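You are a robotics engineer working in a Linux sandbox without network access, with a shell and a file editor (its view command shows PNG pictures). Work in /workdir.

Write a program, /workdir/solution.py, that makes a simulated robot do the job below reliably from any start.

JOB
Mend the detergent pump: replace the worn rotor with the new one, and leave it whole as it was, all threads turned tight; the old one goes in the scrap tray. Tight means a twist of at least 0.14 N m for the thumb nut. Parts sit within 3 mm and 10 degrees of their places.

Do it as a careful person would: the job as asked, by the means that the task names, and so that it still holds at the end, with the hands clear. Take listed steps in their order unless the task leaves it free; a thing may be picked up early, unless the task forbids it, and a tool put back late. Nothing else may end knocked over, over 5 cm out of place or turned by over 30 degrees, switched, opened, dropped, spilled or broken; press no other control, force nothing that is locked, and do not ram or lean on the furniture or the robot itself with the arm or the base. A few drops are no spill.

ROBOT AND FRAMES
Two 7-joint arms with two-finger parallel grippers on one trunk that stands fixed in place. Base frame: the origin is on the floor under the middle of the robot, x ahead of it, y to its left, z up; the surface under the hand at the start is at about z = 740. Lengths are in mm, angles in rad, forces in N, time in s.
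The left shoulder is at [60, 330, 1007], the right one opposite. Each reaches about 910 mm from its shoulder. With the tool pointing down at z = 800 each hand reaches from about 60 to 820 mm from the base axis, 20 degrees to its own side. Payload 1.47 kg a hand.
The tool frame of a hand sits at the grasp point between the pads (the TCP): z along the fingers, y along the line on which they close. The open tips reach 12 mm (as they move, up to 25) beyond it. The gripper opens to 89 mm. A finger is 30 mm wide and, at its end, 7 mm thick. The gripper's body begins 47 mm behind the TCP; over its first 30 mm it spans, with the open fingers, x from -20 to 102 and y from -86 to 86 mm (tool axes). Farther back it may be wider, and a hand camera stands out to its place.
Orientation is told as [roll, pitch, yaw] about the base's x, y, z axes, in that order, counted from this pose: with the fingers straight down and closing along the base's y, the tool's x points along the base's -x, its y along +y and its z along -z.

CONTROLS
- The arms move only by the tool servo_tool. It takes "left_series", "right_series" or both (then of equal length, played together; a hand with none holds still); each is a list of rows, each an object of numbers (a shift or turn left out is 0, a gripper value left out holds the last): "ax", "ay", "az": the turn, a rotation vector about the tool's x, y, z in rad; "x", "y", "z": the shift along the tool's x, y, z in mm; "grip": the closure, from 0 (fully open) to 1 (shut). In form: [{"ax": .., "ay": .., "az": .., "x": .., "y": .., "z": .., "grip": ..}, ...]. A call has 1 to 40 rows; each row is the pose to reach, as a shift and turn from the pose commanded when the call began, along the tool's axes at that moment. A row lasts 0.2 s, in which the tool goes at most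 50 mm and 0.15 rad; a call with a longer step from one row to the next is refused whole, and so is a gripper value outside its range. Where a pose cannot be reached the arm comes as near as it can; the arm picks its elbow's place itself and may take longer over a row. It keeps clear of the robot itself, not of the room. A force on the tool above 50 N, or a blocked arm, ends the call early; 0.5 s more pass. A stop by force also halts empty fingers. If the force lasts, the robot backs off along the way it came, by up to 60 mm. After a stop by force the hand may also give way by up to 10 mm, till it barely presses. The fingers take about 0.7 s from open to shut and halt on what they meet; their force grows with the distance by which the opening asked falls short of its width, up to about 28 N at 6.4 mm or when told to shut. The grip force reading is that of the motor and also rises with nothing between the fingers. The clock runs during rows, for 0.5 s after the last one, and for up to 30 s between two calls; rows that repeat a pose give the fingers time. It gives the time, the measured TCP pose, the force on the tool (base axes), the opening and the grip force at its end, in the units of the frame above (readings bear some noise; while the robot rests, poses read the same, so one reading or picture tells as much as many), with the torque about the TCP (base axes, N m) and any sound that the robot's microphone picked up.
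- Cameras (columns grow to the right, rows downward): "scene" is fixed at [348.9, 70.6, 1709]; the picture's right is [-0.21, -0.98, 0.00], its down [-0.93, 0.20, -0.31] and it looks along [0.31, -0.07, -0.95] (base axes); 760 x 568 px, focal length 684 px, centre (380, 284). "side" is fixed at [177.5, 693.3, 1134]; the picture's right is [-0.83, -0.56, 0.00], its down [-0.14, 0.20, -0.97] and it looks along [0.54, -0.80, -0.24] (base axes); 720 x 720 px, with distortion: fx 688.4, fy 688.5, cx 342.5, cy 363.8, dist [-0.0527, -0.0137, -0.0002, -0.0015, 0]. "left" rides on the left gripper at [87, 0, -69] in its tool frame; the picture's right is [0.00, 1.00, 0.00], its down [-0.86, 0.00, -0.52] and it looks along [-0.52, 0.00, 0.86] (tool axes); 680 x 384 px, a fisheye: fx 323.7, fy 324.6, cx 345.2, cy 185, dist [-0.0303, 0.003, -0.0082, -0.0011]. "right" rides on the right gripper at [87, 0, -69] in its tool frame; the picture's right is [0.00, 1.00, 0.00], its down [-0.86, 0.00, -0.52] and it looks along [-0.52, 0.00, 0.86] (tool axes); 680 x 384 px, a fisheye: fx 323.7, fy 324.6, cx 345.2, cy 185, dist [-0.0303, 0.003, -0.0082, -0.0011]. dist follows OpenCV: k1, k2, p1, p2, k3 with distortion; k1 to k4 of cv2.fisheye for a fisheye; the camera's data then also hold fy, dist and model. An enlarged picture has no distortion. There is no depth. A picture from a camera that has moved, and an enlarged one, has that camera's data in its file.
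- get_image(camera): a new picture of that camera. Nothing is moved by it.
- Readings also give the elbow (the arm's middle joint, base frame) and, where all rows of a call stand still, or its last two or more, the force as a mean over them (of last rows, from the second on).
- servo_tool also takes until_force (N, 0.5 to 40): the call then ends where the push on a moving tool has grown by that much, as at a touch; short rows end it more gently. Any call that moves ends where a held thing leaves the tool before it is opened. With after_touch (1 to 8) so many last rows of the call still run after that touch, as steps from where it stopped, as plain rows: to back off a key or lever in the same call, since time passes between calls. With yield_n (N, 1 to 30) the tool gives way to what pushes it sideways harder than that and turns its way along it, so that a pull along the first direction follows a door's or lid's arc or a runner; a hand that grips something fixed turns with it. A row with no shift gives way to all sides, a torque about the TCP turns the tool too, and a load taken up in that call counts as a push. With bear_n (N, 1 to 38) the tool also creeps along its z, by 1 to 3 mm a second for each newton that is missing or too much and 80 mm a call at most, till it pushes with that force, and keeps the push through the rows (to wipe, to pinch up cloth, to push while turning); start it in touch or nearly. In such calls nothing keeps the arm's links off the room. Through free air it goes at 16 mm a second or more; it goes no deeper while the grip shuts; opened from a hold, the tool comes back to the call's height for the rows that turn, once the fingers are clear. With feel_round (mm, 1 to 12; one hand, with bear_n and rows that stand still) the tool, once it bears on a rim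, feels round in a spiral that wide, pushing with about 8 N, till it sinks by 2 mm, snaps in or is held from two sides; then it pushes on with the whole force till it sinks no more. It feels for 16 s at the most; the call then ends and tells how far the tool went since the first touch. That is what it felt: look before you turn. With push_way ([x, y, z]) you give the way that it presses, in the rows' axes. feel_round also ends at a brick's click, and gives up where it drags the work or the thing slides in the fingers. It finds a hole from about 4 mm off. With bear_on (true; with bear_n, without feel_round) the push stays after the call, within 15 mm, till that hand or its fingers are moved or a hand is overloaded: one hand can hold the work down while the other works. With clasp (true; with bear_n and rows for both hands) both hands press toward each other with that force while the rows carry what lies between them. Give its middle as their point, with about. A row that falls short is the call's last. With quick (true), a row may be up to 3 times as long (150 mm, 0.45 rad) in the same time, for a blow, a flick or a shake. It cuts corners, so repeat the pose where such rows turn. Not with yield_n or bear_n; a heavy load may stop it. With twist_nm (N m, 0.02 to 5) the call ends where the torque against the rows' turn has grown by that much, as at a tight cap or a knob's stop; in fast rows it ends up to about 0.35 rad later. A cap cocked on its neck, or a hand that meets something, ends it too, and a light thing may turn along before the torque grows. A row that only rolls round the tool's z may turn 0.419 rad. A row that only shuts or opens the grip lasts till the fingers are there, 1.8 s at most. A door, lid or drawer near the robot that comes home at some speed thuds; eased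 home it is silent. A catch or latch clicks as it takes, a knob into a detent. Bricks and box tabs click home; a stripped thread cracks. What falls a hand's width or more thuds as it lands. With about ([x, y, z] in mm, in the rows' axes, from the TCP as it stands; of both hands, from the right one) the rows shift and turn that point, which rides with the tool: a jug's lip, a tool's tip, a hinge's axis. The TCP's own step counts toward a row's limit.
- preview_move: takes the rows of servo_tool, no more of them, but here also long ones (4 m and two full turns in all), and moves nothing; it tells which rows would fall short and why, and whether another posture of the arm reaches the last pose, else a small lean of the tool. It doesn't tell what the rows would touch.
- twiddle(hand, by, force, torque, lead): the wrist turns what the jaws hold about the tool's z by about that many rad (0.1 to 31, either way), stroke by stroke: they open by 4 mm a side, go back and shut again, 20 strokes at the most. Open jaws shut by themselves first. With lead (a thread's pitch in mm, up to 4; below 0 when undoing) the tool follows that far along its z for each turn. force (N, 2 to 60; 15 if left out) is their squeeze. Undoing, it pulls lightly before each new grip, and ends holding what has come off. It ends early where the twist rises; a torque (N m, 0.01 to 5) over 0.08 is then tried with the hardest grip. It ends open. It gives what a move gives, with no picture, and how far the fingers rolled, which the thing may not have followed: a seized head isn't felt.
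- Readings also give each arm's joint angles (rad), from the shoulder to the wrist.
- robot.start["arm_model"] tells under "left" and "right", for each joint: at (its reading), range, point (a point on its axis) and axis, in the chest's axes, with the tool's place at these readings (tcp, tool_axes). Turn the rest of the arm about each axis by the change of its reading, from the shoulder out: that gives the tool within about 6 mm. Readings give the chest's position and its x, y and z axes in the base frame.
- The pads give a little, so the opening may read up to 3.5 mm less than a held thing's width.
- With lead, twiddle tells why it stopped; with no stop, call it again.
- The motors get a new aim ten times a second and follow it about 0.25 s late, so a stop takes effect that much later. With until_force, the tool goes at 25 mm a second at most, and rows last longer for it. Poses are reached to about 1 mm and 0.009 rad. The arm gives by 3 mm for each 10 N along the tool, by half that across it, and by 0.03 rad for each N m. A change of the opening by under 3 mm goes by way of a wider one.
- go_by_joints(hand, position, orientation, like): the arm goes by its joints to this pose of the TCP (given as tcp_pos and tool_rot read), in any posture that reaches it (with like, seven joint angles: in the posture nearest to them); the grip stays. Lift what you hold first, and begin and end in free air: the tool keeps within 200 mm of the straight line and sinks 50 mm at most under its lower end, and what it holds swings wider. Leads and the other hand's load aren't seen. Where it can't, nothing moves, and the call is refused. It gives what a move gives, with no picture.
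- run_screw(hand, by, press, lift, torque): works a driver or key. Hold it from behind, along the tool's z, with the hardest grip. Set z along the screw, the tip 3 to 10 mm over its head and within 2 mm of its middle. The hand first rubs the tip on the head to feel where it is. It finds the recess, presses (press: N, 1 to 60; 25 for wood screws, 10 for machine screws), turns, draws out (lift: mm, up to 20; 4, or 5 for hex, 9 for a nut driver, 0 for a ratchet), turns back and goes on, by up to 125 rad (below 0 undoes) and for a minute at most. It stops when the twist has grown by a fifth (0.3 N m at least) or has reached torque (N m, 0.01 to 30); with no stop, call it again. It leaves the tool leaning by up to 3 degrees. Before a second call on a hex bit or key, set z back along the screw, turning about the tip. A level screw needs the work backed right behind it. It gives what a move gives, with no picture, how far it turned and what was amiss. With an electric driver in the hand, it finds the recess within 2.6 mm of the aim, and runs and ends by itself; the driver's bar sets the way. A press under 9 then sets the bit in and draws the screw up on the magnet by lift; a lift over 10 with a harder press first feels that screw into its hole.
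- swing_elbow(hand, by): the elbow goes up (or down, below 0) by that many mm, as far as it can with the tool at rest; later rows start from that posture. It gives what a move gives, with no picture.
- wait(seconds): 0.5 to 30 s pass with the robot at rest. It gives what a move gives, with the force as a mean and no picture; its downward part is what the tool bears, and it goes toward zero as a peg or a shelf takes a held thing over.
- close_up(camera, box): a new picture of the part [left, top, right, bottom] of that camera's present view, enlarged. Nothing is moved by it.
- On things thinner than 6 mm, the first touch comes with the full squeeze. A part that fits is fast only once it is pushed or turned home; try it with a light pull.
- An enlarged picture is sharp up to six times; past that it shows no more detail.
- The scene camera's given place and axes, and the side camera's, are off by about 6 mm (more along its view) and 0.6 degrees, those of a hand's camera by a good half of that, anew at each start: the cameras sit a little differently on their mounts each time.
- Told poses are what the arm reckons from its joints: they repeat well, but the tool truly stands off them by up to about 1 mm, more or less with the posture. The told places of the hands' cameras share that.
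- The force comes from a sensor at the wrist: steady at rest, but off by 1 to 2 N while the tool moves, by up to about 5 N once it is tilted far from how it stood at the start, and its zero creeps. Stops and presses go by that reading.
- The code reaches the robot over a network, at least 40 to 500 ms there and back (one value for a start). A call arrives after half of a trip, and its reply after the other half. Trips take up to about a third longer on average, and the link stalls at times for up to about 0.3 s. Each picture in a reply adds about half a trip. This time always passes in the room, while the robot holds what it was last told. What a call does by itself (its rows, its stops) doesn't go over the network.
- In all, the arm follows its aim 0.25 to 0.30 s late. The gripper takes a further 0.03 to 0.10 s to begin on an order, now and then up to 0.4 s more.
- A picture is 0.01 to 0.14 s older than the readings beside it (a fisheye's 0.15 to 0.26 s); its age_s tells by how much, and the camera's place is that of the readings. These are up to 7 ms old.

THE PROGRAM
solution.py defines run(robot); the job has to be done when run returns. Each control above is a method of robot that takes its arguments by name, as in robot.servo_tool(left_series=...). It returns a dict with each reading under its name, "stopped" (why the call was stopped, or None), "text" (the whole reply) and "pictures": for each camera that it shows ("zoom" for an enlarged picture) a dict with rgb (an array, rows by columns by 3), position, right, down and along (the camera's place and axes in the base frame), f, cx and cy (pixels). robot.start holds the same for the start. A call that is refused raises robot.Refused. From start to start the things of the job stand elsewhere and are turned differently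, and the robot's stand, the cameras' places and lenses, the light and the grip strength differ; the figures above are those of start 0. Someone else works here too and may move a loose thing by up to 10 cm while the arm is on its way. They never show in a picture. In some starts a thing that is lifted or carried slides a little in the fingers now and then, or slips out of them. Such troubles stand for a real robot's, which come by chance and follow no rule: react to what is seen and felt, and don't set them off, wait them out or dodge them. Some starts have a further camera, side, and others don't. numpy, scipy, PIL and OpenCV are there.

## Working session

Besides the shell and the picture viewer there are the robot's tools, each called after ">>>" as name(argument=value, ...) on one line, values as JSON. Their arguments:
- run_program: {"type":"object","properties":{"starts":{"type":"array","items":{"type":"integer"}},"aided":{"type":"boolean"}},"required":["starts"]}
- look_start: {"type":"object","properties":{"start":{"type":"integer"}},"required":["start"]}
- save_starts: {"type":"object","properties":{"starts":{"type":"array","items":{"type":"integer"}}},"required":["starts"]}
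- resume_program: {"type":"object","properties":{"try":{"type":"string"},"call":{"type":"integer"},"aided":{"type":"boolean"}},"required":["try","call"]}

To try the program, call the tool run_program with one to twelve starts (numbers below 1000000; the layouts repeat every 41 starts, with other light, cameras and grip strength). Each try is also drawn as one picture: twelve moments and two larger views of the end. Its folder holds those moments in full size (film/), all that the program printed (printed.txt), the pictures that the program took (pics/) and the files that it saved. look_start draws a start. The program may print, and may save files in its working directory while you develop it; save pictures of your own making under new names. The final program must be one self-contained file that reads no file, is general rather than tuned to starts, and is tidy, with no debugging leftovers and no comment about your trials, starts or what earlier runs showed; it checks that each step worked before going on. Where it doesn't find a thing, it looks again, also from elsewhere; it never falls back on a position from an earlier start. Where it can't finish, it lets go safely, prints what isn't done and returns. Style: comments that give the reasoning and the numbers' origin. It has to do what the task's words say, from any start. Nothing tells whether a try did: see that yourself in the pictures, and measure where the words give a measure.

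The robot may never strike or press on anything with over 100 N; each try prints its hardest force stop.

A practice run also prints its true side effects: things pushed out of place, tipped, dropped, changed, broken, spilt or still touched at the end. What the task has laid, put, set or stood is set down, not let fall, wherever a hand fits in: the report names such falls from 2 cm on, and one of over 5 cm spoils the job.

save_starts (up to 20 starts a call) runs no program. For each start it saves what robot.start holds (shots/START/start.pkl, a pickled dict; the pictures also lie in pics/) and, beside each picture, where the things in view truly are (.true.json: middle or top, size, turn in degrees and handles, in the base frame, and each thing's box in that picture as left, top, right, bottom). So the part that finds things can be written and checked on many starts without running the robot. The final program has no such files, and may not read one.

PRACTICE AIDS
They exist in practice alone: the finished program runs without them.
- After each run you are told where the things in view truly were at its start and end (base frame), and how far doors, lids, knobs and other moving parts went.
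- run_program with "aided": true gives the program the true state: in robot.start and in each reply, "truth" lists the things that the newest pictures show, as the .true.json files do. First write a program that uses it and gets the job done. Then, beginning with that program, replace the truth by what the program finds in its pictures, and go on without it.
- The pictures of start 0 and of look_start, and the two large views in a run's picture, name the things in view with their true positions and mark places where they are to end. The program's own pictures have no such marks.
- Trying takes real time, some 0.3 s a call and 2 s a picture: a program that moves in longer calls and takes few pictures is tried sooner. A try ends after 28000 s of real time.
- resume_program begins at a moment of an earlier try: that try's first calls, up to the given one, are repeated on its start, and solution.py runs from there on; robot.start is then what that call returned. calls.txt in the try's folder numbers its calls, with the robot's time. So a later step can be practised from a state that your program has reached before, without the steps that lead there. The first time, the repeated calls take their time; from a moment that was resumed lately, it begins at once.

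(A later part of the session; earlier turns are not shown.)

View /workdir/out/m0.png

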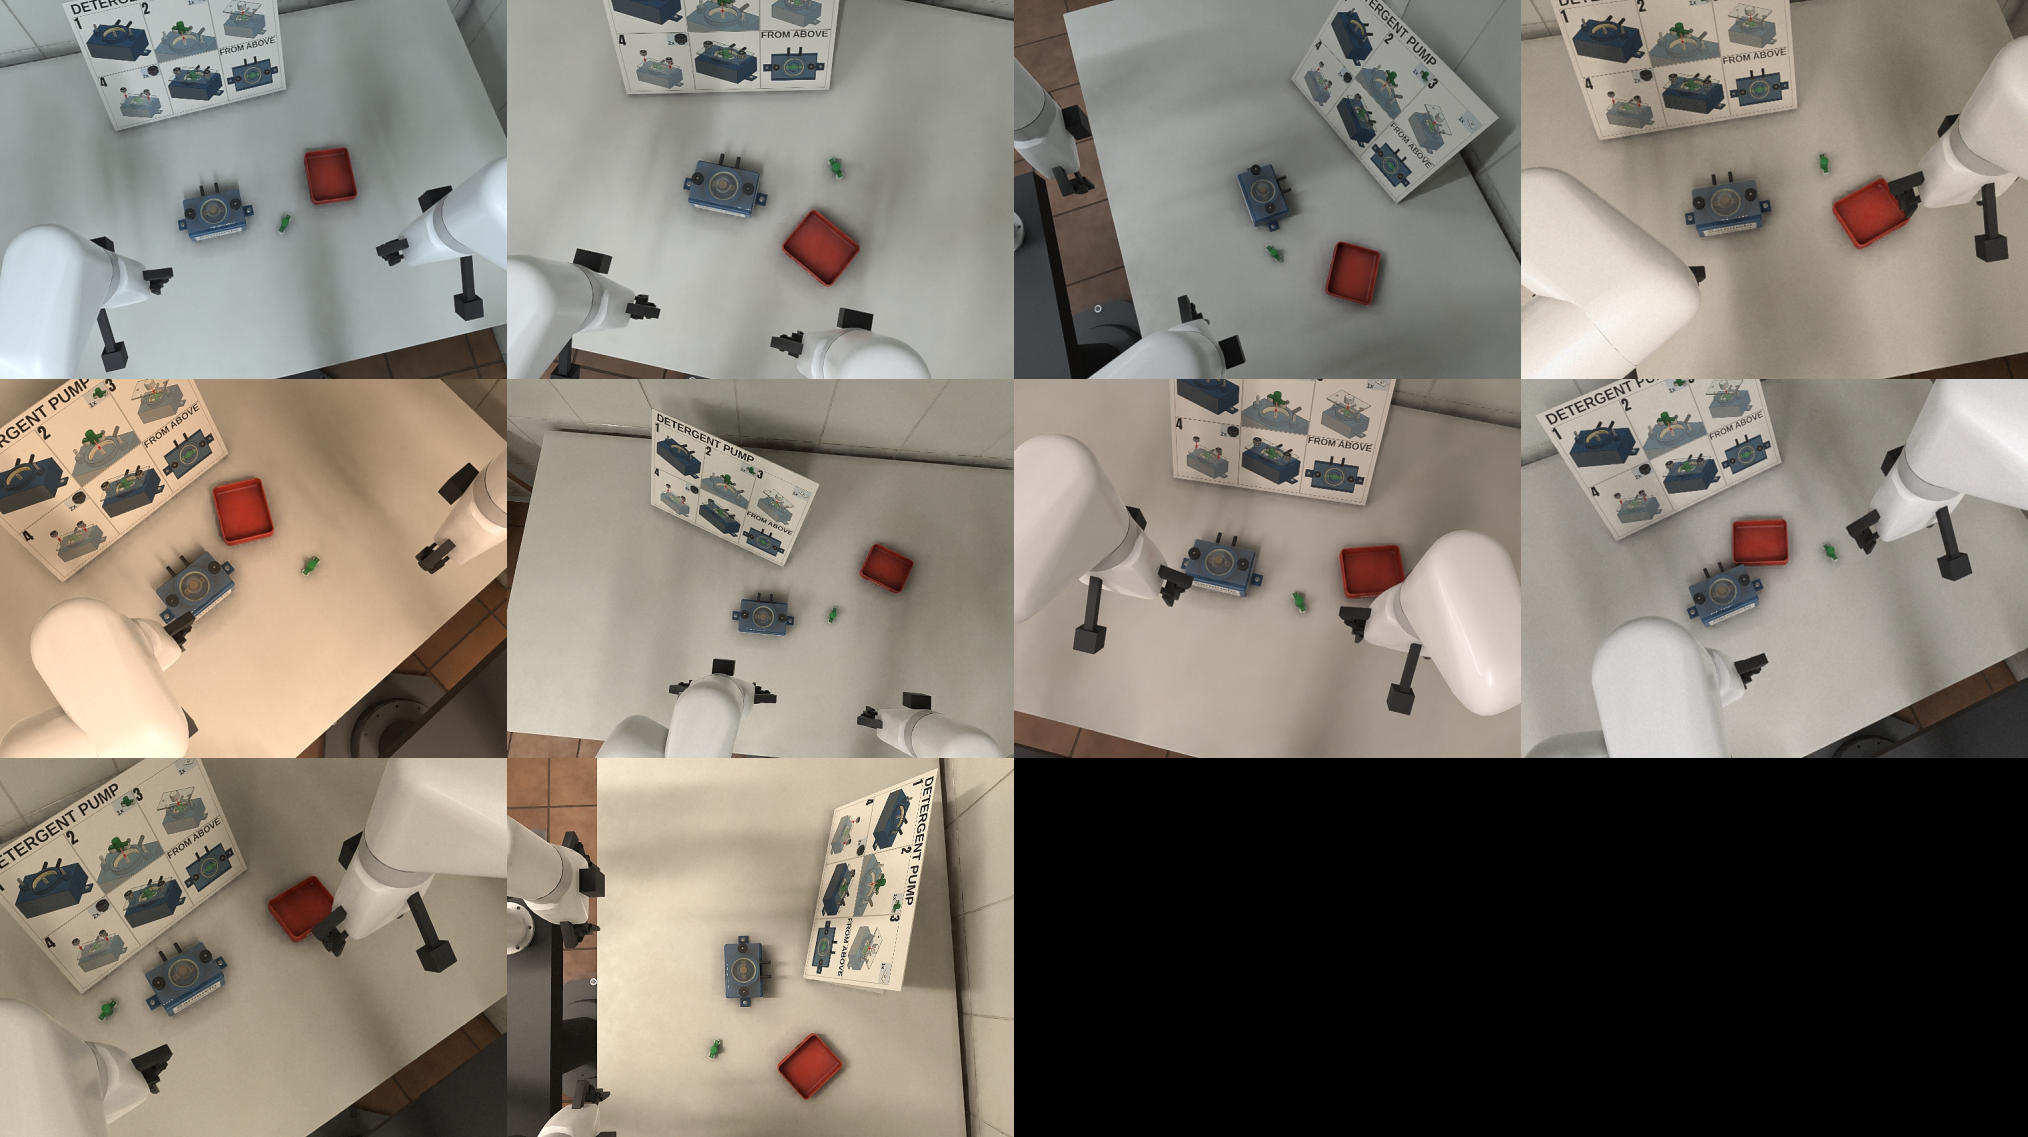

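View /workdir/out/m1.png

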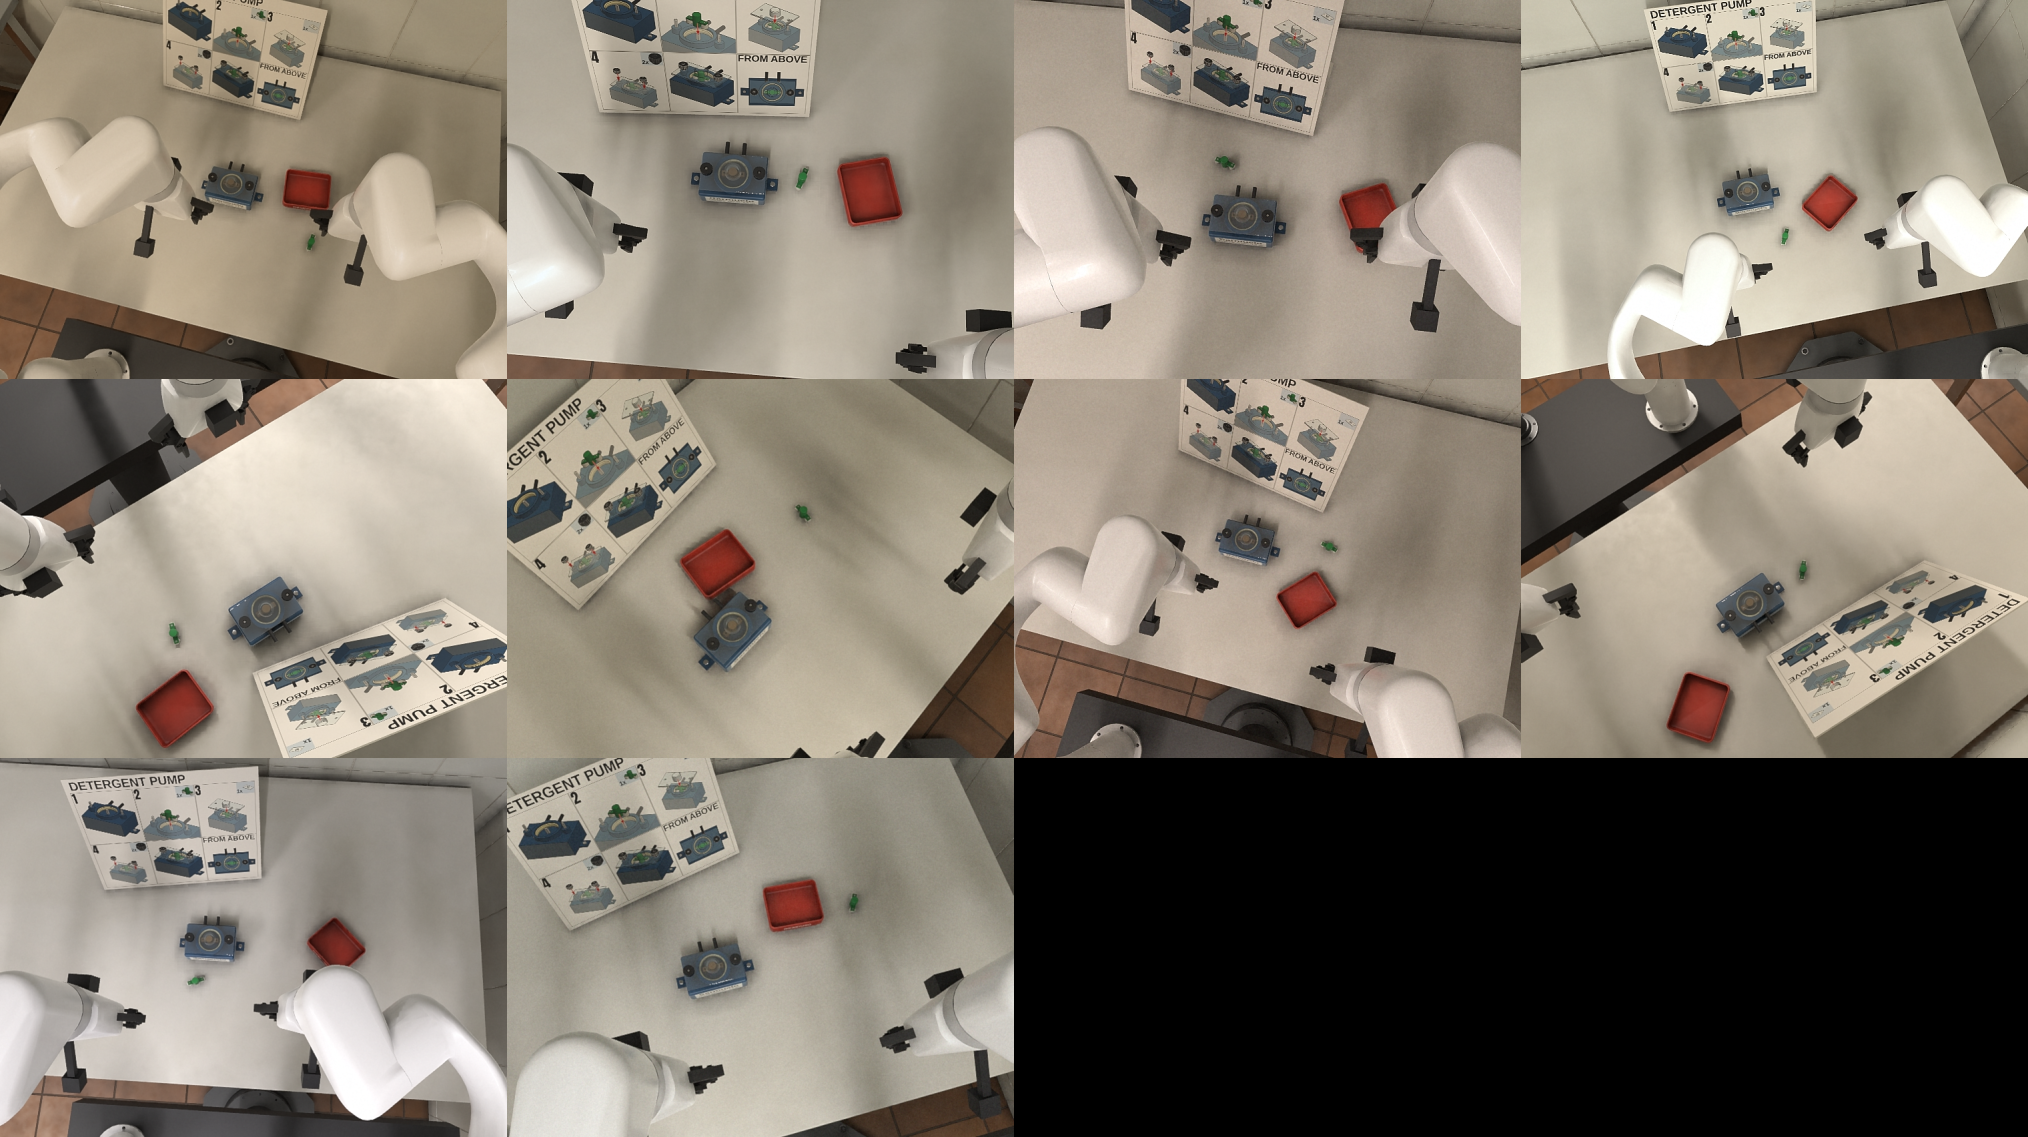

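```bash
cd /workdir; cat > dev/base.py <<'E'
import numpy as np, cv2, pickle
from scipy.spatial.transform import Rotation as Rot
DOWN=np.diag([-1.,1.,-1.])
def rot_of(rpy): return Rot.from_euler('xyz',rpy).as_matrix()@DOWN
class Arm:
    def __init__(s,robot,side):
        s.r=robot; s.side=side; s.take(robot.start)
    def take(s,rep):
        s.rep=rep; s.p=np.array(rep[s.side+'_tcp_pos'],float); s.R=rot_of(rep[s.side+'_tool_rot'])
        s.w=rep[s.side+'_gripper_width']; s.f=np.array(rep[s.side+'_force']); s.m=np.array(rep[s.side+'_moment'])
        return rep
    def move(s,p,rpy=None,step=40,astep=0.14,grip=None,hold=0,**kw):
        R=s.R if rpy is None else rot_of(rpy)
        d=s.R.T@(np.array(p,float)-s.p); rv=Rot.from_matrix(s.R.T@R).as_rotvec()
        n=int(max(1,np.ceil(np.linalg.norm(d)/step),np.ceil(np.linalg.norm(rv)/astep)))
        rows=[]
        for i in list(range(1,n+1))+[n]*hold:
            a=d*i/n;b=rv*i/n
            row=dict(x=a[0],y=a[1],z=a[2],ax=b[0],ay=b[1],az=b[2])
            if grip is not None: row['grip']=grip
            rows.append({k:float(v) for k,v in row.items()})
        return s.take(s.r.servo_tool(**{s.side+'_series':rows},**kw))
    def say(s,tag=''):
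        r=s.rep
        print(tag,'t',r['t'],'p',s.p,'rot',r[s.side+'_tool_rot'],'w',s.w,'gf',r[s.side+'_gripper_force'],'F',s.f,'M',s.m,'stop',r['stopped'],flush=True)
def keep(name,pic):
    cv2.imwrite(name+'.png',pic['rgb'][...,::-1]); pickle.dump(pic,open(name+'.pkl','wb'))
E
cat dev/base.py > solution.py; cat >> solution.py <<'E'
def run(robot):
    L=Arm(robot,'left')
    r=robot.close_up(camera='scene',box=[90,0,440,200]); print(r['text']); print(r.keys()); print({k:v for k,v in r['pictures']['zoom'].items() if k!='rgb'}, r['pictures']['zoom']['rgb'].shape)
    r=robot.close_up(camera='side',box=[0,270,260,540])
    r=robot.close_up(camera='side',box=[230,440,430,580])
    r=L.move([620,110,900],[0,0,0]); print(r['text']); print(r['pictures'].keys())
    r=robot.get_image(camera='left'); print(r['text'])
    r=robot.close_up(camera='left',box=[245,110,445,260]); print({k:v for k,v in r['pictures']['zoom'].items() if k!='rgb'}, r['pictures']['zoom']['rgb'].shape)
    r=L.move([620,110,860],[0,0,0]); L.say()
    r=robot.close_up(camera='left',box=[205,110,485,320])
    r=L.move([572,-35,860],[0,0,0]); L.say()
    r=L.move([572,-35,810],[0,0,0]); L.say()
    r=robot.close_up(camera='left',box=[285,160,405,280])
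    r=L.move([572,-35,950],[0,0,0]); L.say()
    r=L.move([620,200,1000],[0,-0.6,0]); L.say()
    r=robot.get_image(camera='left')
    r=robot.close_up(camera='left',box=[145,20,545,320])
E
```

```text
(no output)
```

>>> run_program(starts=[0], aided=true)

```text
start 0: the program ran to its end; ended at 11 s after 15 calls; force stops 0; side effects: none; picture: runs/002_start0/film.png
truly, at the start (base frame, mm): new rotor middle [572.0, -35.0, 753.0], turned -40.0 degrees; pump cover middle [620.0, 110.0, 809.0], turned -90.0 degrees; thumb nut middle [620.0, 158.0, 810.0], turned -90.0 degrees; thumb nut middle [620.0, 62.0, 810.0], turned -90.0 degrees; worn rotor middle [620.0, 110.0, 799.0], turned -90.0 degrees; scrap tray top [655.0, -158.0, 744.0], turned 175.0 degrees; scrap tray middle [655.0, -158.0, 754.0], turned 175.0 degrees
truly, at the end (base frame, mm): new rotor middle [572.0, -35.0, 753.0], turned -40.0 degrees; pump cover middle [620.0, 110.0, 809.0], turned -90.0 degrees; thumb nut middle [620.0, 158.0, 810.0], turned -90.0 degrees; thumb nut middle [620.0, 62.0, 810.0], turned -90.0 degrees; worn rotor middle [620.0, 110.0, 799.0], turned -90.0 degrees; scrap tray top [655.0, -158.0, 744.0], turned 175.0 degrees; scrap tray middle [655.0, -158.0, 754.0], turned 175.0 degrees; leaflet middle [984.0, 96.0, 873.0], turned -87.0 degrees
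2.17 times; it has an f, cx and cy of its own
dict_keys(['stopped', 'text', '2.17 times; it has an f, cx and cy of its own', 'truth', 'pictures'])
{'position': array([ 348.9,   70.6, 1709. ]), 'right': array([-0.2117, -0.9773,  0.    ]), 'down': array([-0.9277,  0.201 , -0.3146]), 'along': array([ 0.3074, -0.0666, -0.9492]), 'f': 1486.0, 'cx': 629.7, 'cy': 616.7, 'age_s': 0.068} (568, 760, 3)
t: 2.7
left_tcp_pos: [619.7, 109.6, 899.3]
left_tool_rot: [0.002, 0.002, 0.0]
left_force: [-0.4, 0.2, 0.0]
left_moment: [-0.03, -0.07, 0.0]
left_gripper_width: 88.8
left_gripper_force: 0.1
left_joint angles: [0.965, 0.641, -0.782, 1.538, 0.476, 1.162, -3.053]
left_elbow: [206.9, 182.0, 1218.9]
right_tcp_pos: [422.2, -189.7, 1050.0]
right_tool_rot: [0.0, -0.002, 0.0]
right_force: [0.1, 0.0, 0.1]
right_moment: [0.0, 0.03, 0.0]
right_gripper_width: 88.8
right_gripper_force: 0.0
right_joint angles: [1.433, -0.518, -0.845, 2.1, -0.386, 1.414, -2.421]
right_elbow: [83.0, -449.1, 1279.1]
left joints allow a turn about the tool's z of: [0.0, -6.283]
chest position: [0.1, 0.1, 1007.0]
chest axes: [[1.0, -0.0001, 0.0], [0.0001, 1.0, 0.0], [0.0, 0.0, 1.0]]
dict_keys([])
taken
{'position': array([532.5, 109.4, 968.4]), 'right': array([ 0.0014,  1.    , -0.    ]), 'down': array([ 0.8561, -0.0012,  0.5168]), 'along': array([ 5.168e-01, -7.000e-04, -8.561e-01]), 'f': 1040.3, 'cx': 340.6, 'cy': 339.9, 'age_s': 0.213} (680, 680, 3)
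 t 3.9 p [619.5 110.1 860.2] rot [0.0, 0.0, 0.0] w 88.8 gf 0.2 F [-0.1 -0.1  0. ] M [ 0.02 -0.03  0.  ] stop None
 t 5.5 p [573.  -34.2 860.8] rot [0.002, -0.002, 0.002] w 88.8 gf 0.1 F [0.1 0.2 0.2] M [-0.01  0.   -0.01] stop None
 t 6.7 p [571.5 -35.5 809.7] rot [0.0, 0.0, 0.0] w 88.8 gf 0.0 F [-0.1 -0.1  0. ] M [ 0.02 -0.02  0.  ] stop None
 t 8.2 p [571.8 -34.1 950.3] rot [-0.002, -0.002, 0.0] w 88.8 gf 0.0 F [-0.2 -0.3 -0.2] M [ 0.03 -0.02 -0.01] stop None
 t 10.4 p [621.  199.8 999.6] rot [-0.005, -0.6, 0.0] w 88.8 gf 0.0 F [-0.6  0.1 -0.3] M [-0.01 -0.12 -0.04] stop None
```

```bash
cd /workdir; ls runs/002_start0 runs/002_start0/*/; cat runs/002_start0/calls.txt; ls runs
```

```text
runs/002_start0:
calls.txt
film
film.png
pics
printed.txt
solution.py

runs/002_start0/film/:
00_0s.png
01_0s.png
02_5s.png
03_5s.png
04_5s.png
05_5s.png
06_11s.png
07_11s.png
08_11s.png
09_11s.png
10_11s.png
11_11s.png

runs/002_start0/pics/:
000_left.json
000_left.png
000_right.json
000_right.png
000_scene.json
000_scene.png
000_side.json
000_side.png
001_zoom.json
001_zoom.png
002_zoom.json
002_zoom.png
003_zoom.json
003_zoom.png
005_left.json
005_left.png
006_zoom.json
006_zoom.png
008_zoom.json
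008_zoom.png
012_zoom.json
012_zoom.png
015_left.json
015_left.png
016_zoom.json
016_zoom.png
1 0.1 s close_up
2 0.3 s close_up
3 0.4 s close_up
4 2.7 s servo_tool
5 2.7 s get_image
6 2.9 s close_up
7 3.9 s servo_tool
8 4.0 s close_up
9 5.5 s servo_tool
10 6.7 s servo_tool
11 6.8 s close_up
12 8.2 s servo_tool
13 10.4 s servo_tool
14 10.5 s get_image
15 10.6 s close_up
002_start0
```

```bash
cd /workdir; cat > dev/mont.py <<'E'
import sys,cv2,numpy as np
out=sys.argv[1]; cols=int(sys.argv[2]); w=int(sys.argv[3]); fs=sys.argv[4:]
ims=[]
for f in fs:
    im=cv2.imread(f); h=int(im.shape[0]*w/im.shape[1]); im=cv2.resize(im,(w,h),interpolation=cv2.INTER_AREA if w<im.shape[1] else cv2.INTER_CUBIC)
    cv2.putText(im,'/'.join(f.split('/')[-3:])[-40:],(4,14),0,0.45,(0,255,255),1); ims.append(im)
H=max(i.shape[0] for i in ims)
ims=[np.pad(i,((0,H-i.shape[0]),(0,0),(0,0))) for i in ims]
while len(ims)%cols: ims.append(ims[0]*0)
cv2.imwrite(out,np.vstack([np.hstack(ims[i:i+cols]) for i in range(0,len(ims),cols)]))
E
P=runs/002_start0/pics; python3 dev/mont.py out/a.png 3 680 $P/001_zoom.png $P/002_zoom.png $P/003_zoom.png $P/006_zoom.png $P/008_zoom.png $P/012_zoom.png
```

```text
(no output)
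```

View /workdir/out/a.png

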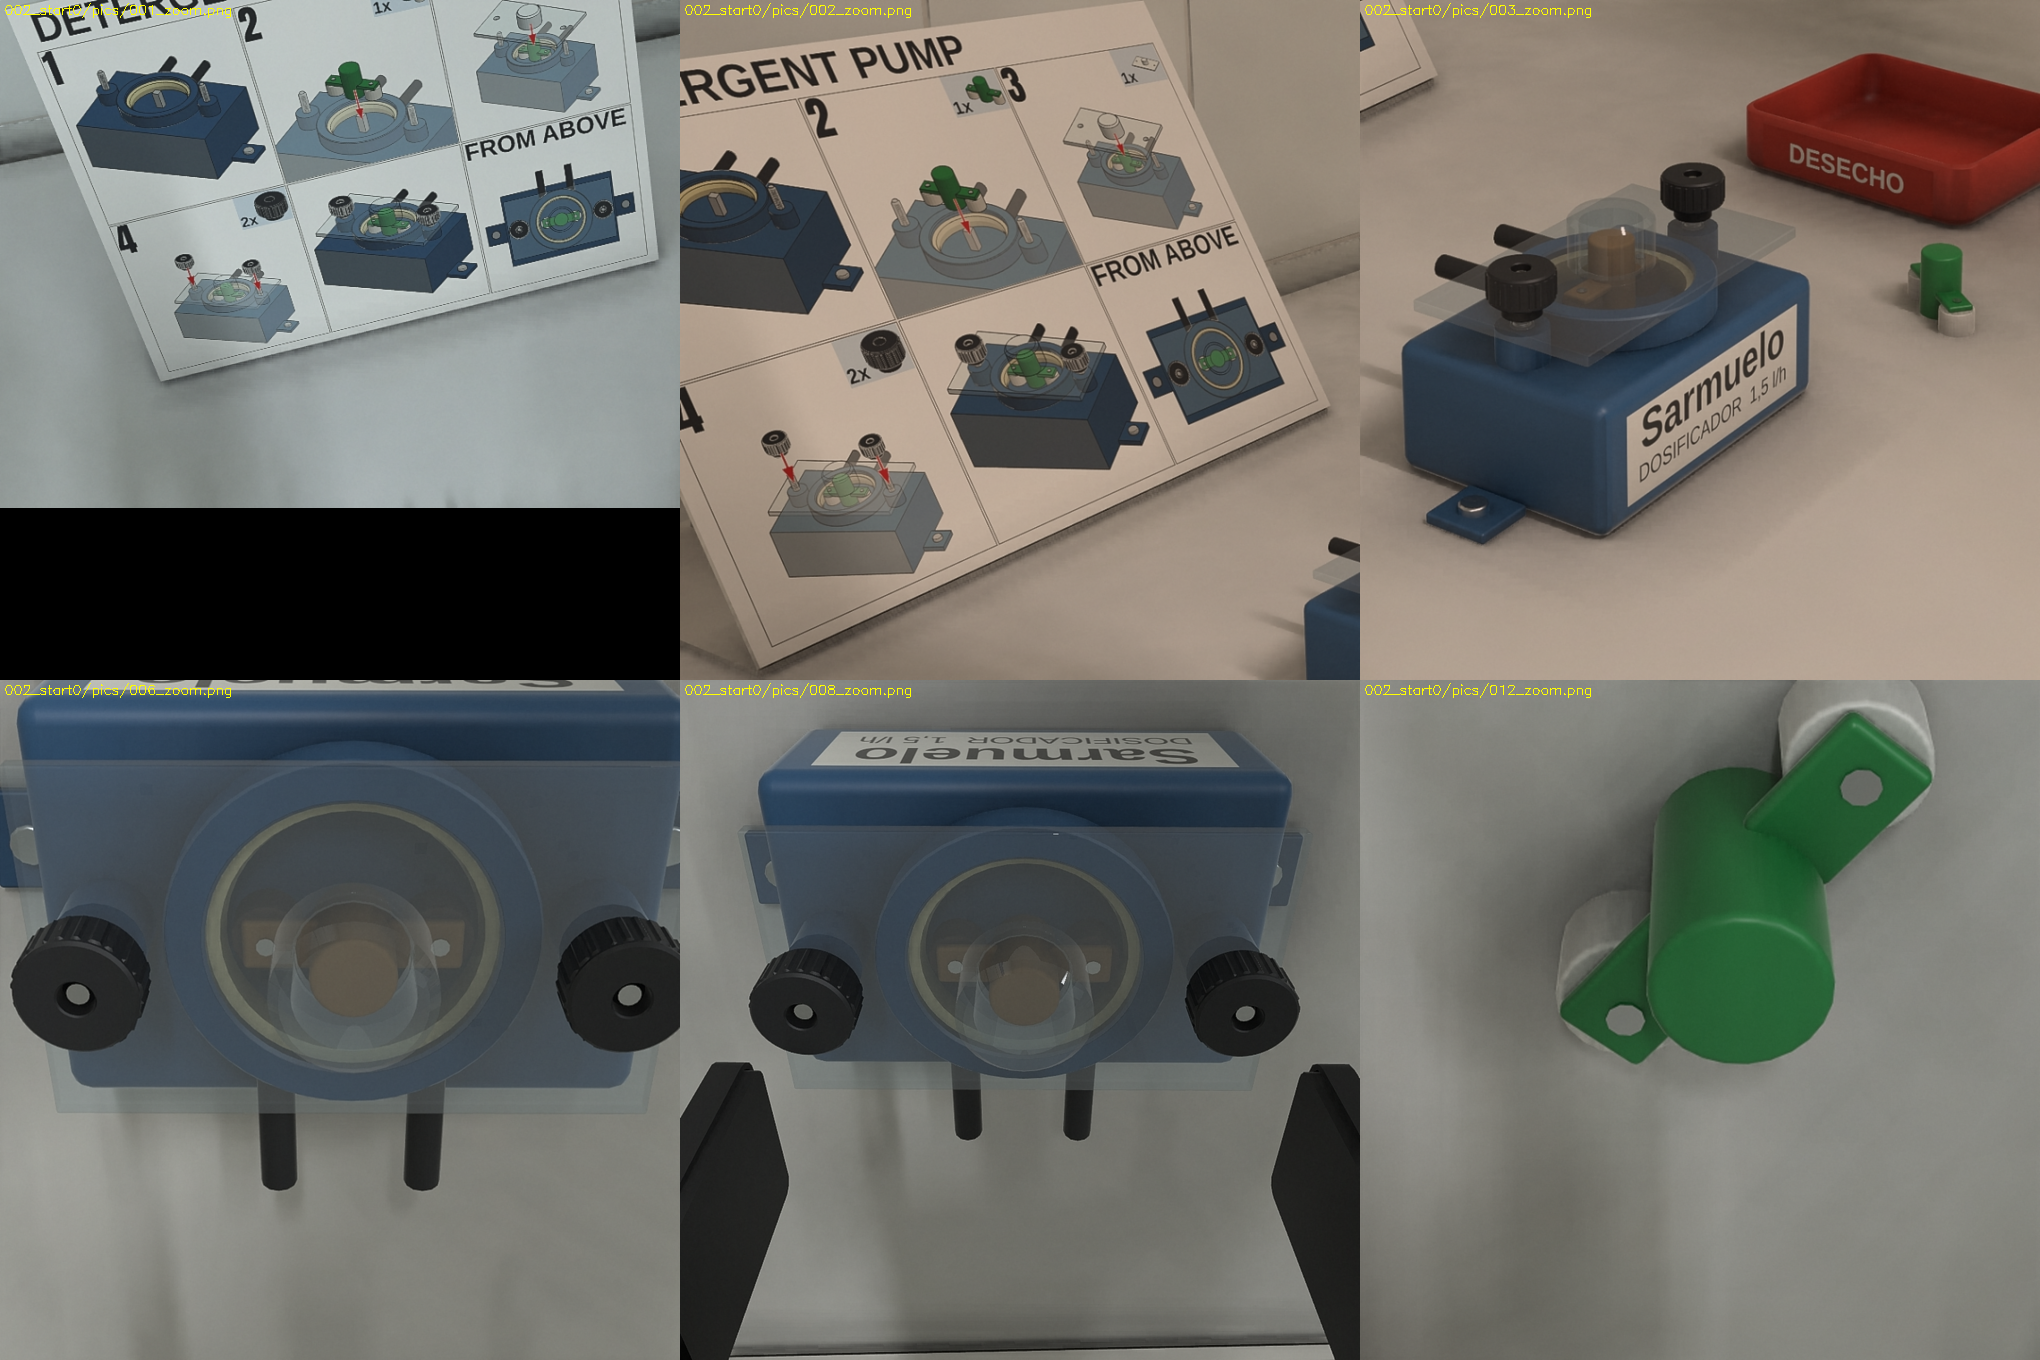

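View /workdir/runs/002_start0/pics/016_zoom.png

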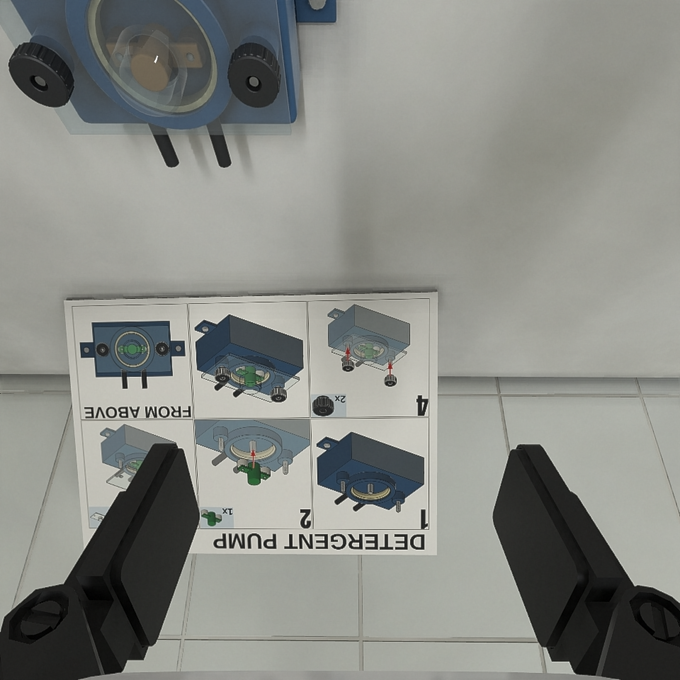

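```bash
cd /workdir; cat dev/base.py > solution.py; cat >> solution.py <<'E'
def truth(rep):
    for t in rep.get('truth',[]) if isinstance(rep.get('truth'),list) else rep.get('truth',{}).get('things',[]):
        print('    T',{k:v for k,v in t.items() if k!='box'})
def run(robot):
    L=Arm(robot,'left'); Y=[0,0,np.pi/2]
    print(type(robot.start['truth']))
    L.move([480,250,850],Y); L.say()
    for g in (0.0,0.3,0.55,0.75,0.82,1.0):
        L.move([480,250,775],Y,grip=g,hold=3); L.say('g%.2f'%g)
        L.move([480,250,745],Y,step=1.0,until_force=3); L.say('touch')
    print(L.rep['text'])
    L.move([480,250,880],Y,grip=0.55)
    L.move([620,158,880],Y,hold=2); L.say()
    robot.close_up(camera='left',box=[245,110,445,310])
    L.move([620,158,829],Y,step=10,hold=2); L.say()
    robot.close_up(camera='left',box=[285,200,405,320])
    L.move(L.p,Y,grip=1.0); L.say('shut')
    robot.close_up(camera='left',box=[285,200,405,320])
    for i in range(3):
        r=L.take(robot.twiddle(hand='left',by=-12,lead=-1.0,force=30)); print(r['text']); L.say('tw')
        r=robot.close_up(camera='side',box=[230,420,350,540]); truth(r)
        if L.w<23: break
E
```

```text
(no output)
```

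>>> run_program(starts=[0], aided=true)

```text
start 0: the program ran to its end; ended at 216 s after 26 calls; force stops 0; side effects: none; picture: runs/003_start0/film.png
truly, at the start (base frame, mm): new rotor middle [572.0, -35.0, 753.0], turned -40.0 degrees; pump cover middle [620.0, 110.0, 809.0], turned -90.0 degrees; thumb nut middle [620.0, 158.0, 810.0], turned -90.0 degrees; thumb nut middle [620.0, 62.0, 810.0], turned -90.0 degrees; worn rotor middle [620.0, 110.0, 799.0], turned -90.0 degrees; scrap tray top [655.0, -158.0, 744.0], turned 175.0 degrees; scrap tray middle [655.0, -158.0, 754.0], turned 175.0 degrees
truly, at the end (base frame, mm): new rotor middle [572.0, -35.0, 753.0], turned -40.0 degrees; pump cover middle [620.0, 110.0, 809.0], turned -90.0 degrees; thumb nut middle [620.0, 158.0, 816.0], turned 173.0 degrees; thumb nut middle [620.0, 62.0, 810.0], turned -90.0 degrees; worn rotor middle [620.0, 110.0, 799.0], turned -90.0 degrees; scrap tray top [655.0, -158.0, 744.0], turned 175.0 degrees; scrap tray middle [655.0, -158.0, 754.0], turned 175.0 degrees; leaflet middle [984.0, 96.0, 873.0], turned -87.0 degrees
 25.0], 'yaw': -90.0, 'tilt': 0, 'foot_top_z': [786.0, 811.0]}
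    T {'name': 'scrap tray', 'top': [655.0, -158.0, 744.0], 'size': [114.0, 94.0], 'yaw': 175.0}
    T {'name': 'scrap tray', 'centre': [655.0, -158.0, 754.0], 'size': [120.0, 100.0, 28.0], 'yaw': 175.0, 'tilt': 0, 'foot_top_z': [740.0, 768.0]}
    T {'name': 'leaflet', 'centre': [984.0, 96.0, 873.0], 'size': [420.0, 193.0, 265.0], 'yaw': -87.0, 'tilt': 0, 'foot_top_z': [740.0, 1005.0]}
t: 216.3
left_tcp_pos: [620.0, 157.8, 834.8]
left_tool_rot: [-0.024, -0.007, 3.021]
left_force: [-0.2, 0.0, 0.2]
left_mean force: [-0.22, 0.12, 0.26]
left_moment: [-0.01, -0.03, 0.0]
left_gripper_width: 32.8
left_gripper_force: 0.2
left_joint angles: [0.288, 0.538, 0.021, 1.695, -0.042, 0.922, 0.209]
left_elbow: [247.0, 273.0, 1232.1]
right_tcp_pos: [422.2, -189.6, 1050.0]
right_tool_rot: [0.0, -0.002, 0.0]
right_force: [-0.2, -0.1, -0.4]
right_mean force: [-0.25, -0.07, -0.42]
right_moment: [0.02, -0.03, 0.0]
right_gripper_width: 88.8
right_gripper_force: 0.1
right_joint angles: [1.429, -0.517, -0.843, 2.1, -0.384, 1.414, -2.423]
right_elbow: [83.0, -449.1, 1279.1]
chest position: [0.1, 0.1, 1007.0]
chest axes: [[1.0, 0.0, 0.0], [0.0, 1.0, 0.0], [0.0, 0.0, 1.0]]
fingers rolled: -12.008
strokes: 6
tw t 216.3 p [620.  157.8 834.8] rot [-0.024, -0.007, 3.021] w 32.8 gf 0.2 F [-0.2  0.   0.2] M [-0.01 -0.03  0.  ] stop None
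    T {'name': 'new rotor', 'centre': [572.0, -35.0, 753.0], 'size': [47.0, 16.0, 25.0], 'yaw': -40.0, 'tilt': 0, 'foot_top_z': [740.0, 765.0]}
    T {'name': 'pump cover', 'centre': [620.0, 110.0, 809.0], 'size': [120.0, 72.0, 22.0], 'yaw': -90.0, 'tilt': 0, 'foot_top_z': [798.0, 820.0]}
    T {'name': 'thumb nut', 'centre': [620.0, 158.0, 816.0], 'size': [22.0, 22.0, 16.0], 'yaw': 173.0, 'tilt': 0, 'foot_top_z': [808.0, 824.0]}
    T {'name': 'thumb nut', 'centre': [620.0, 62.0, 810.0], 'size': [22.0, 22.0, 16.0], 'yaw': -90.0, 'tilt': 0, 'foot_top_z': [802.0, 818.0]}
    T {'name': 'worn rotor', 'centre': [620.0, 110.0, 799.0], 'size': [47.0, 16.0, 25.0], 'yaw': -90.0, 'tilt': 0, 'foot_top_z': [786.0, 811.0]}
    T {'name': 'scrap tray', 'top': [655.0, -158.0, 744.0], 'size': [114.0, 94.0], 'yaw': 175.0}
    T {'name': 'scrap tray', 'centre': [655.0, -158.0, 754.0], 'size': [120.0, 100.0, 28.0], 'yaw': 175.0, 'tilt': 0, 'foot_top_z': [740.0, 768.0]}
    T {'name': 'leaflet', 'centre': [984.0, 96.0, 873.0], 'size': [420.0, 193.0, 265.0], 'yaw': -87.0, 'tilt': 0, 'foot_top_z': [740.0, 1005.0]}
```

```bash
cd /workdir; grep -v "^    T" runs/003_start0/printed.txt | grep -v "^right\|^chest"; grep "thumb" runs/003_start0/printed.txt; python3 dev/mont.py out/a.png 3 600 runs/003_start0/pics/*zoom.png
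```

```text
<class 'list'>
 t 3.0 p [479.9 250.2 849.7] rot [-0.003, -0.003, 1.578] w 88.8 gf 0.0 F [ 0.1  0.1 -0.1] M [-0.01  0.    0.01] stop None
g0.00 t 4.7 p [479.9 249.5 775.1] rot [0.002, 0.002, 1.562] w 88.8 gf 0.1 F [-0.2 -0.1  0.1] M [ 0.02 -0.02  0.  ] stop None
touch t 10.6 p [479.9 249.6 752.5] rot [0.002, 0.002, 1.571] w 88.8 gf 0.1 F [-0.6 -0.3  0.8] M [ 0.03 -0.06  0.  ] stop stopped in row 26 (left hand): the force on the tool changed by as much as was asked; the commanded pose now lies on the row's line, as far along as the tool got
g0.30 t 12.0 p [479.8 250.2 775. ] rot [0.002, 0.002, 1.571] w 62.0 gf 0.0 F [0.  0.1 0.1] M [-0.02  0.    0.  ] stop None
touch t 16.0 p [480.1 250.4 761.3] rot [0.0, 0.002, 1.571] w 62.0 gf 0.1 F [-0.1  0.   0.6] M [ 0.   -0.01  0.  ] stop stopped in row 17 (left hand): the force on the tool changed by as much as was asked; the commanded pose now lies on the row's line, as far along as the tool got
g0.55 t 17.4 p [479.9 250.  774.9] rot [0.0, 0.002, 1.571] w 40.0 gf 0.0 F [-0.1  0.   0. ] M [ 0.   -0.01  0.  ] stop None
touch t 20.4 p [480.  250.  764.4] rot [-0.002, -0.007, 1.57] w 40.0 gf 0.0 F [ 0.2 -0.2  0.3] M [0.03 0.03 0.01] stop stopped in row 12 (left hand): the force on the tool changed by as much as was asked; the commanded pose now lies on the row's line, as far along as the tool got
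g0.75 t 21.9 p [479.2 250.2 774.7] rot [0.0, 0.002, 1.571] w 22.0 gf 0.0 F [0.1 0.  0. ] M [0.   0.02 0.  ] stop None
touch t 24.8 p [480.6 250.1 765.3] rot [0.0, 0.002, 1.571] w 22.0 gf 0.1 F [ 0.  -0.1  0.5] M [ 0.   -0.01  0.  ] stop stopped in row 12 (left hand): the force on the tool changed by as much as was asked; the commanded pose now lies on the row's line, as far along as the tool got
g0.82 t 26.3 p [479.4 250.  775.5] rot [0.0, 0.002, 1.571] w 16.0 gf 0.0 F [-0.1 -0.1  0.2] M [ 0.01 -0.03  0.  ] stop None
touch t 29.2 p [480.2 249.8 765.6] rot [0.0, 0.002, 1.571] w 16.0 gf 0.1 F [ 0.1 -0.1  0.3] M [0. 0. 0.] stop stopped in row 12 (left hand): the force on the tool changed by as much as was asked; the commanded pose now lies on the row's line, as far along as the tool got
g1.00 t 30.6 p [479.1 250.3 774.5] rot [0.0, 0.002, 1.571] w 0.0 gf 22.7 F [-0.1  0.   0.2] M [0. 0. 0.] stop None
touch t 33.7 p [480.  249.7 764.7] rot [0.0, 0.002, 1.571] w 0.0 gf 22.9 F [-0.1 -0.2  0.6] M [ 0.   -0.02  0.  ] stop stopped in row 12 (left hand): the force on the tool changed by as much as was asked; the commanded pose now lies on the row's line, as far along as the tool got
t: 33.7
left_tcp_pos: [480.0, 249.7, 764.7]
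left_tool_rot: [0.0, 0.002, 1.571]
left_force: [-0.1, -0.2, 0.6]
left_moment: [0.0, -0.02, 0.0]
left_gripper_width: 0.0
left_gripper_force: 22.9
left_joint angles: [0.949, 0.342, -0.724, 2.389, 0.45, 0.538, -1.71]
left_elbow: [166.9, 240.2, 1270.2]
left joints allow a turn about the tool's z of: [1.571, -5.236]
stopped in row 12 (left hand): the force on the tool changed by as much as was asked; the commanded pose now lies on the row's line, as far along as the tool got
 t 36.9 p [619.3 157.7 879.2] rot [0.0, 0.002, 1.573] w 40.0 gf 0.1 F [0.1 0.1 0.1] M [-0.02  0.02 -0.01] stop None
 t 39.3 p [620.3 157.6 829.2] rot [0.002, 0.0, 1.566] w 40.0 gf 0.0 F [0.  0.  0.1] M [ 0.    0.01 -0.01] stop None
shut t 40.8 p [620.3 157.5 829.4] rot [0.001, 0.0, 1.573] w 22.0 gf 27.7 F [0.  0.1 0.5] M [-0.04  0.   -0.02] stop None
t: 91.1
left_tcp_pos: [619.9, 157.6, 830.8]
left_tool_rot: [-0.007, 0.004, -2.138]
left_force: [-0.1, 0.1, 0.1]
left_mean force: [-0.03, 0.11, 0.13]
left_moment: [-0.03, -0.02, 0.0]
left_gripper_width: 32.8
left_gripper_force: 0.0
left_joint angles: [0.75, 0.611, -0.543, 1.695, 0.368, 0.944, 1.072]
left_elbow: [227.9, 210.0, 1221.0]
fingers rolled: -12.008
strokes: 5
tw t 91.1 p [619.9 157.6 830.8] rot [-0.007, 0.004, -2.138] w 32.8 gf 0.0 F [-0.1  0.1  0.1] M [-0.03 -0.02  0.  ] stop None
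t: 152.8
left_tcp_pos: [620.2, 157.6, 832.8]
left_tool_rot: [-0.021, 0.004, -2.702]
left_force: [0.0, 0.1, 0.2]
left_mean force: [-0.01, 0.05, 0.19]
left_moment: [-0.02, 0.0, 0.0]
left_gripper_width: 32.8
left_gripper_force: 0.1
left_joint angles: [0.452, 0.548, -0.176, 1.696, 0.093, 0.918, 0.684]
left_elbow: [241.0, 252.0, 1229.9]
fingers rolled: -12.008
strokes: 6
tw t 152.8 p [620.2 157.6 832.8] rot [-0.021, 0.004, -2.702] w 32.8 gf 0.1 F [0.  0.1 0.2] M [-0.02  0.    0.  ] stop None
t: 216.3
left_tcp_pos: [620.0, 157.8, 834.8]
left_tool_rot: [-0.024, -0.007, 3.021]
left_force: [-0.2, 0.0, 0.2]
left_mean force: [-0.22, 0.12, 0.26]
left_moment: [-0.01, -0.03, 0.0]
left_gripper_width: 32.8
left_gripper_force: 0.2
left_joint angles: [0.288, 0.538, 0.021, 1.695, -0.042, 0.922, 0.209]
left_elbow: [247.0, 273.0, 1232.1]
fingers rolled: -12.008
strokes: 6
tw t 216.3 p [620.  157.8 834.8] rot [-0.024, -0.007, 3.021] w 32.8 gf 0.2 F [-0.2  0.   0.2] M [-0.01 -0.03  0.  ] stop None
    T {'name': 'thumb nut', 'centre': [620.0, 158.0, 812.0], 'size': [22.0, 22.0, 16.0], 'yaw': -122.0, 'tilt': 0, 'foot_top_z': [804.0, 820.0]}
    T {'name': 'thumb nut', 'centre': [620.0, 62.0, 810.0], 'size': [22.0, 22.0, 16.0], 'yaw': -90.0, 'tilt': 0, 'foot_top_z': [802.0, 818.0]}
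    T {'name': 'thumb nut', 'centre': [620.0, 158.0, 814.0], 'size': [22.0, 22.0, 16.0], 'yaw': -155.0, 'tilt': 0, 'foot_top_z': [806.0, 822.0]}
    T {'name': 'thumb nut', 'centre': [620.0, 62.0, 810.0], 'size': [22.0, 22.0, 16.0], 'yaw': -90.0, 'tilt': 0, 'foot_top_z': [802.0, 818.0]}
    T {'name': 'thumb nut', 'centre': [620.0, 158.0, 816.0], 'size': [22.0, 22.0, 16.0], 'yaw': 173.0, 'tilt': 0, 'foot_top_z': [808.0, 824.0]}
    T {'name': 'thumb nut', 'centre': [620.0, 62.0, 810.0], 'size': [22.0, 22.0, 16.0], 'yaw': -90.0, 'tilt': 0, 'foot_top_z': [802.0, 818.0]}
```

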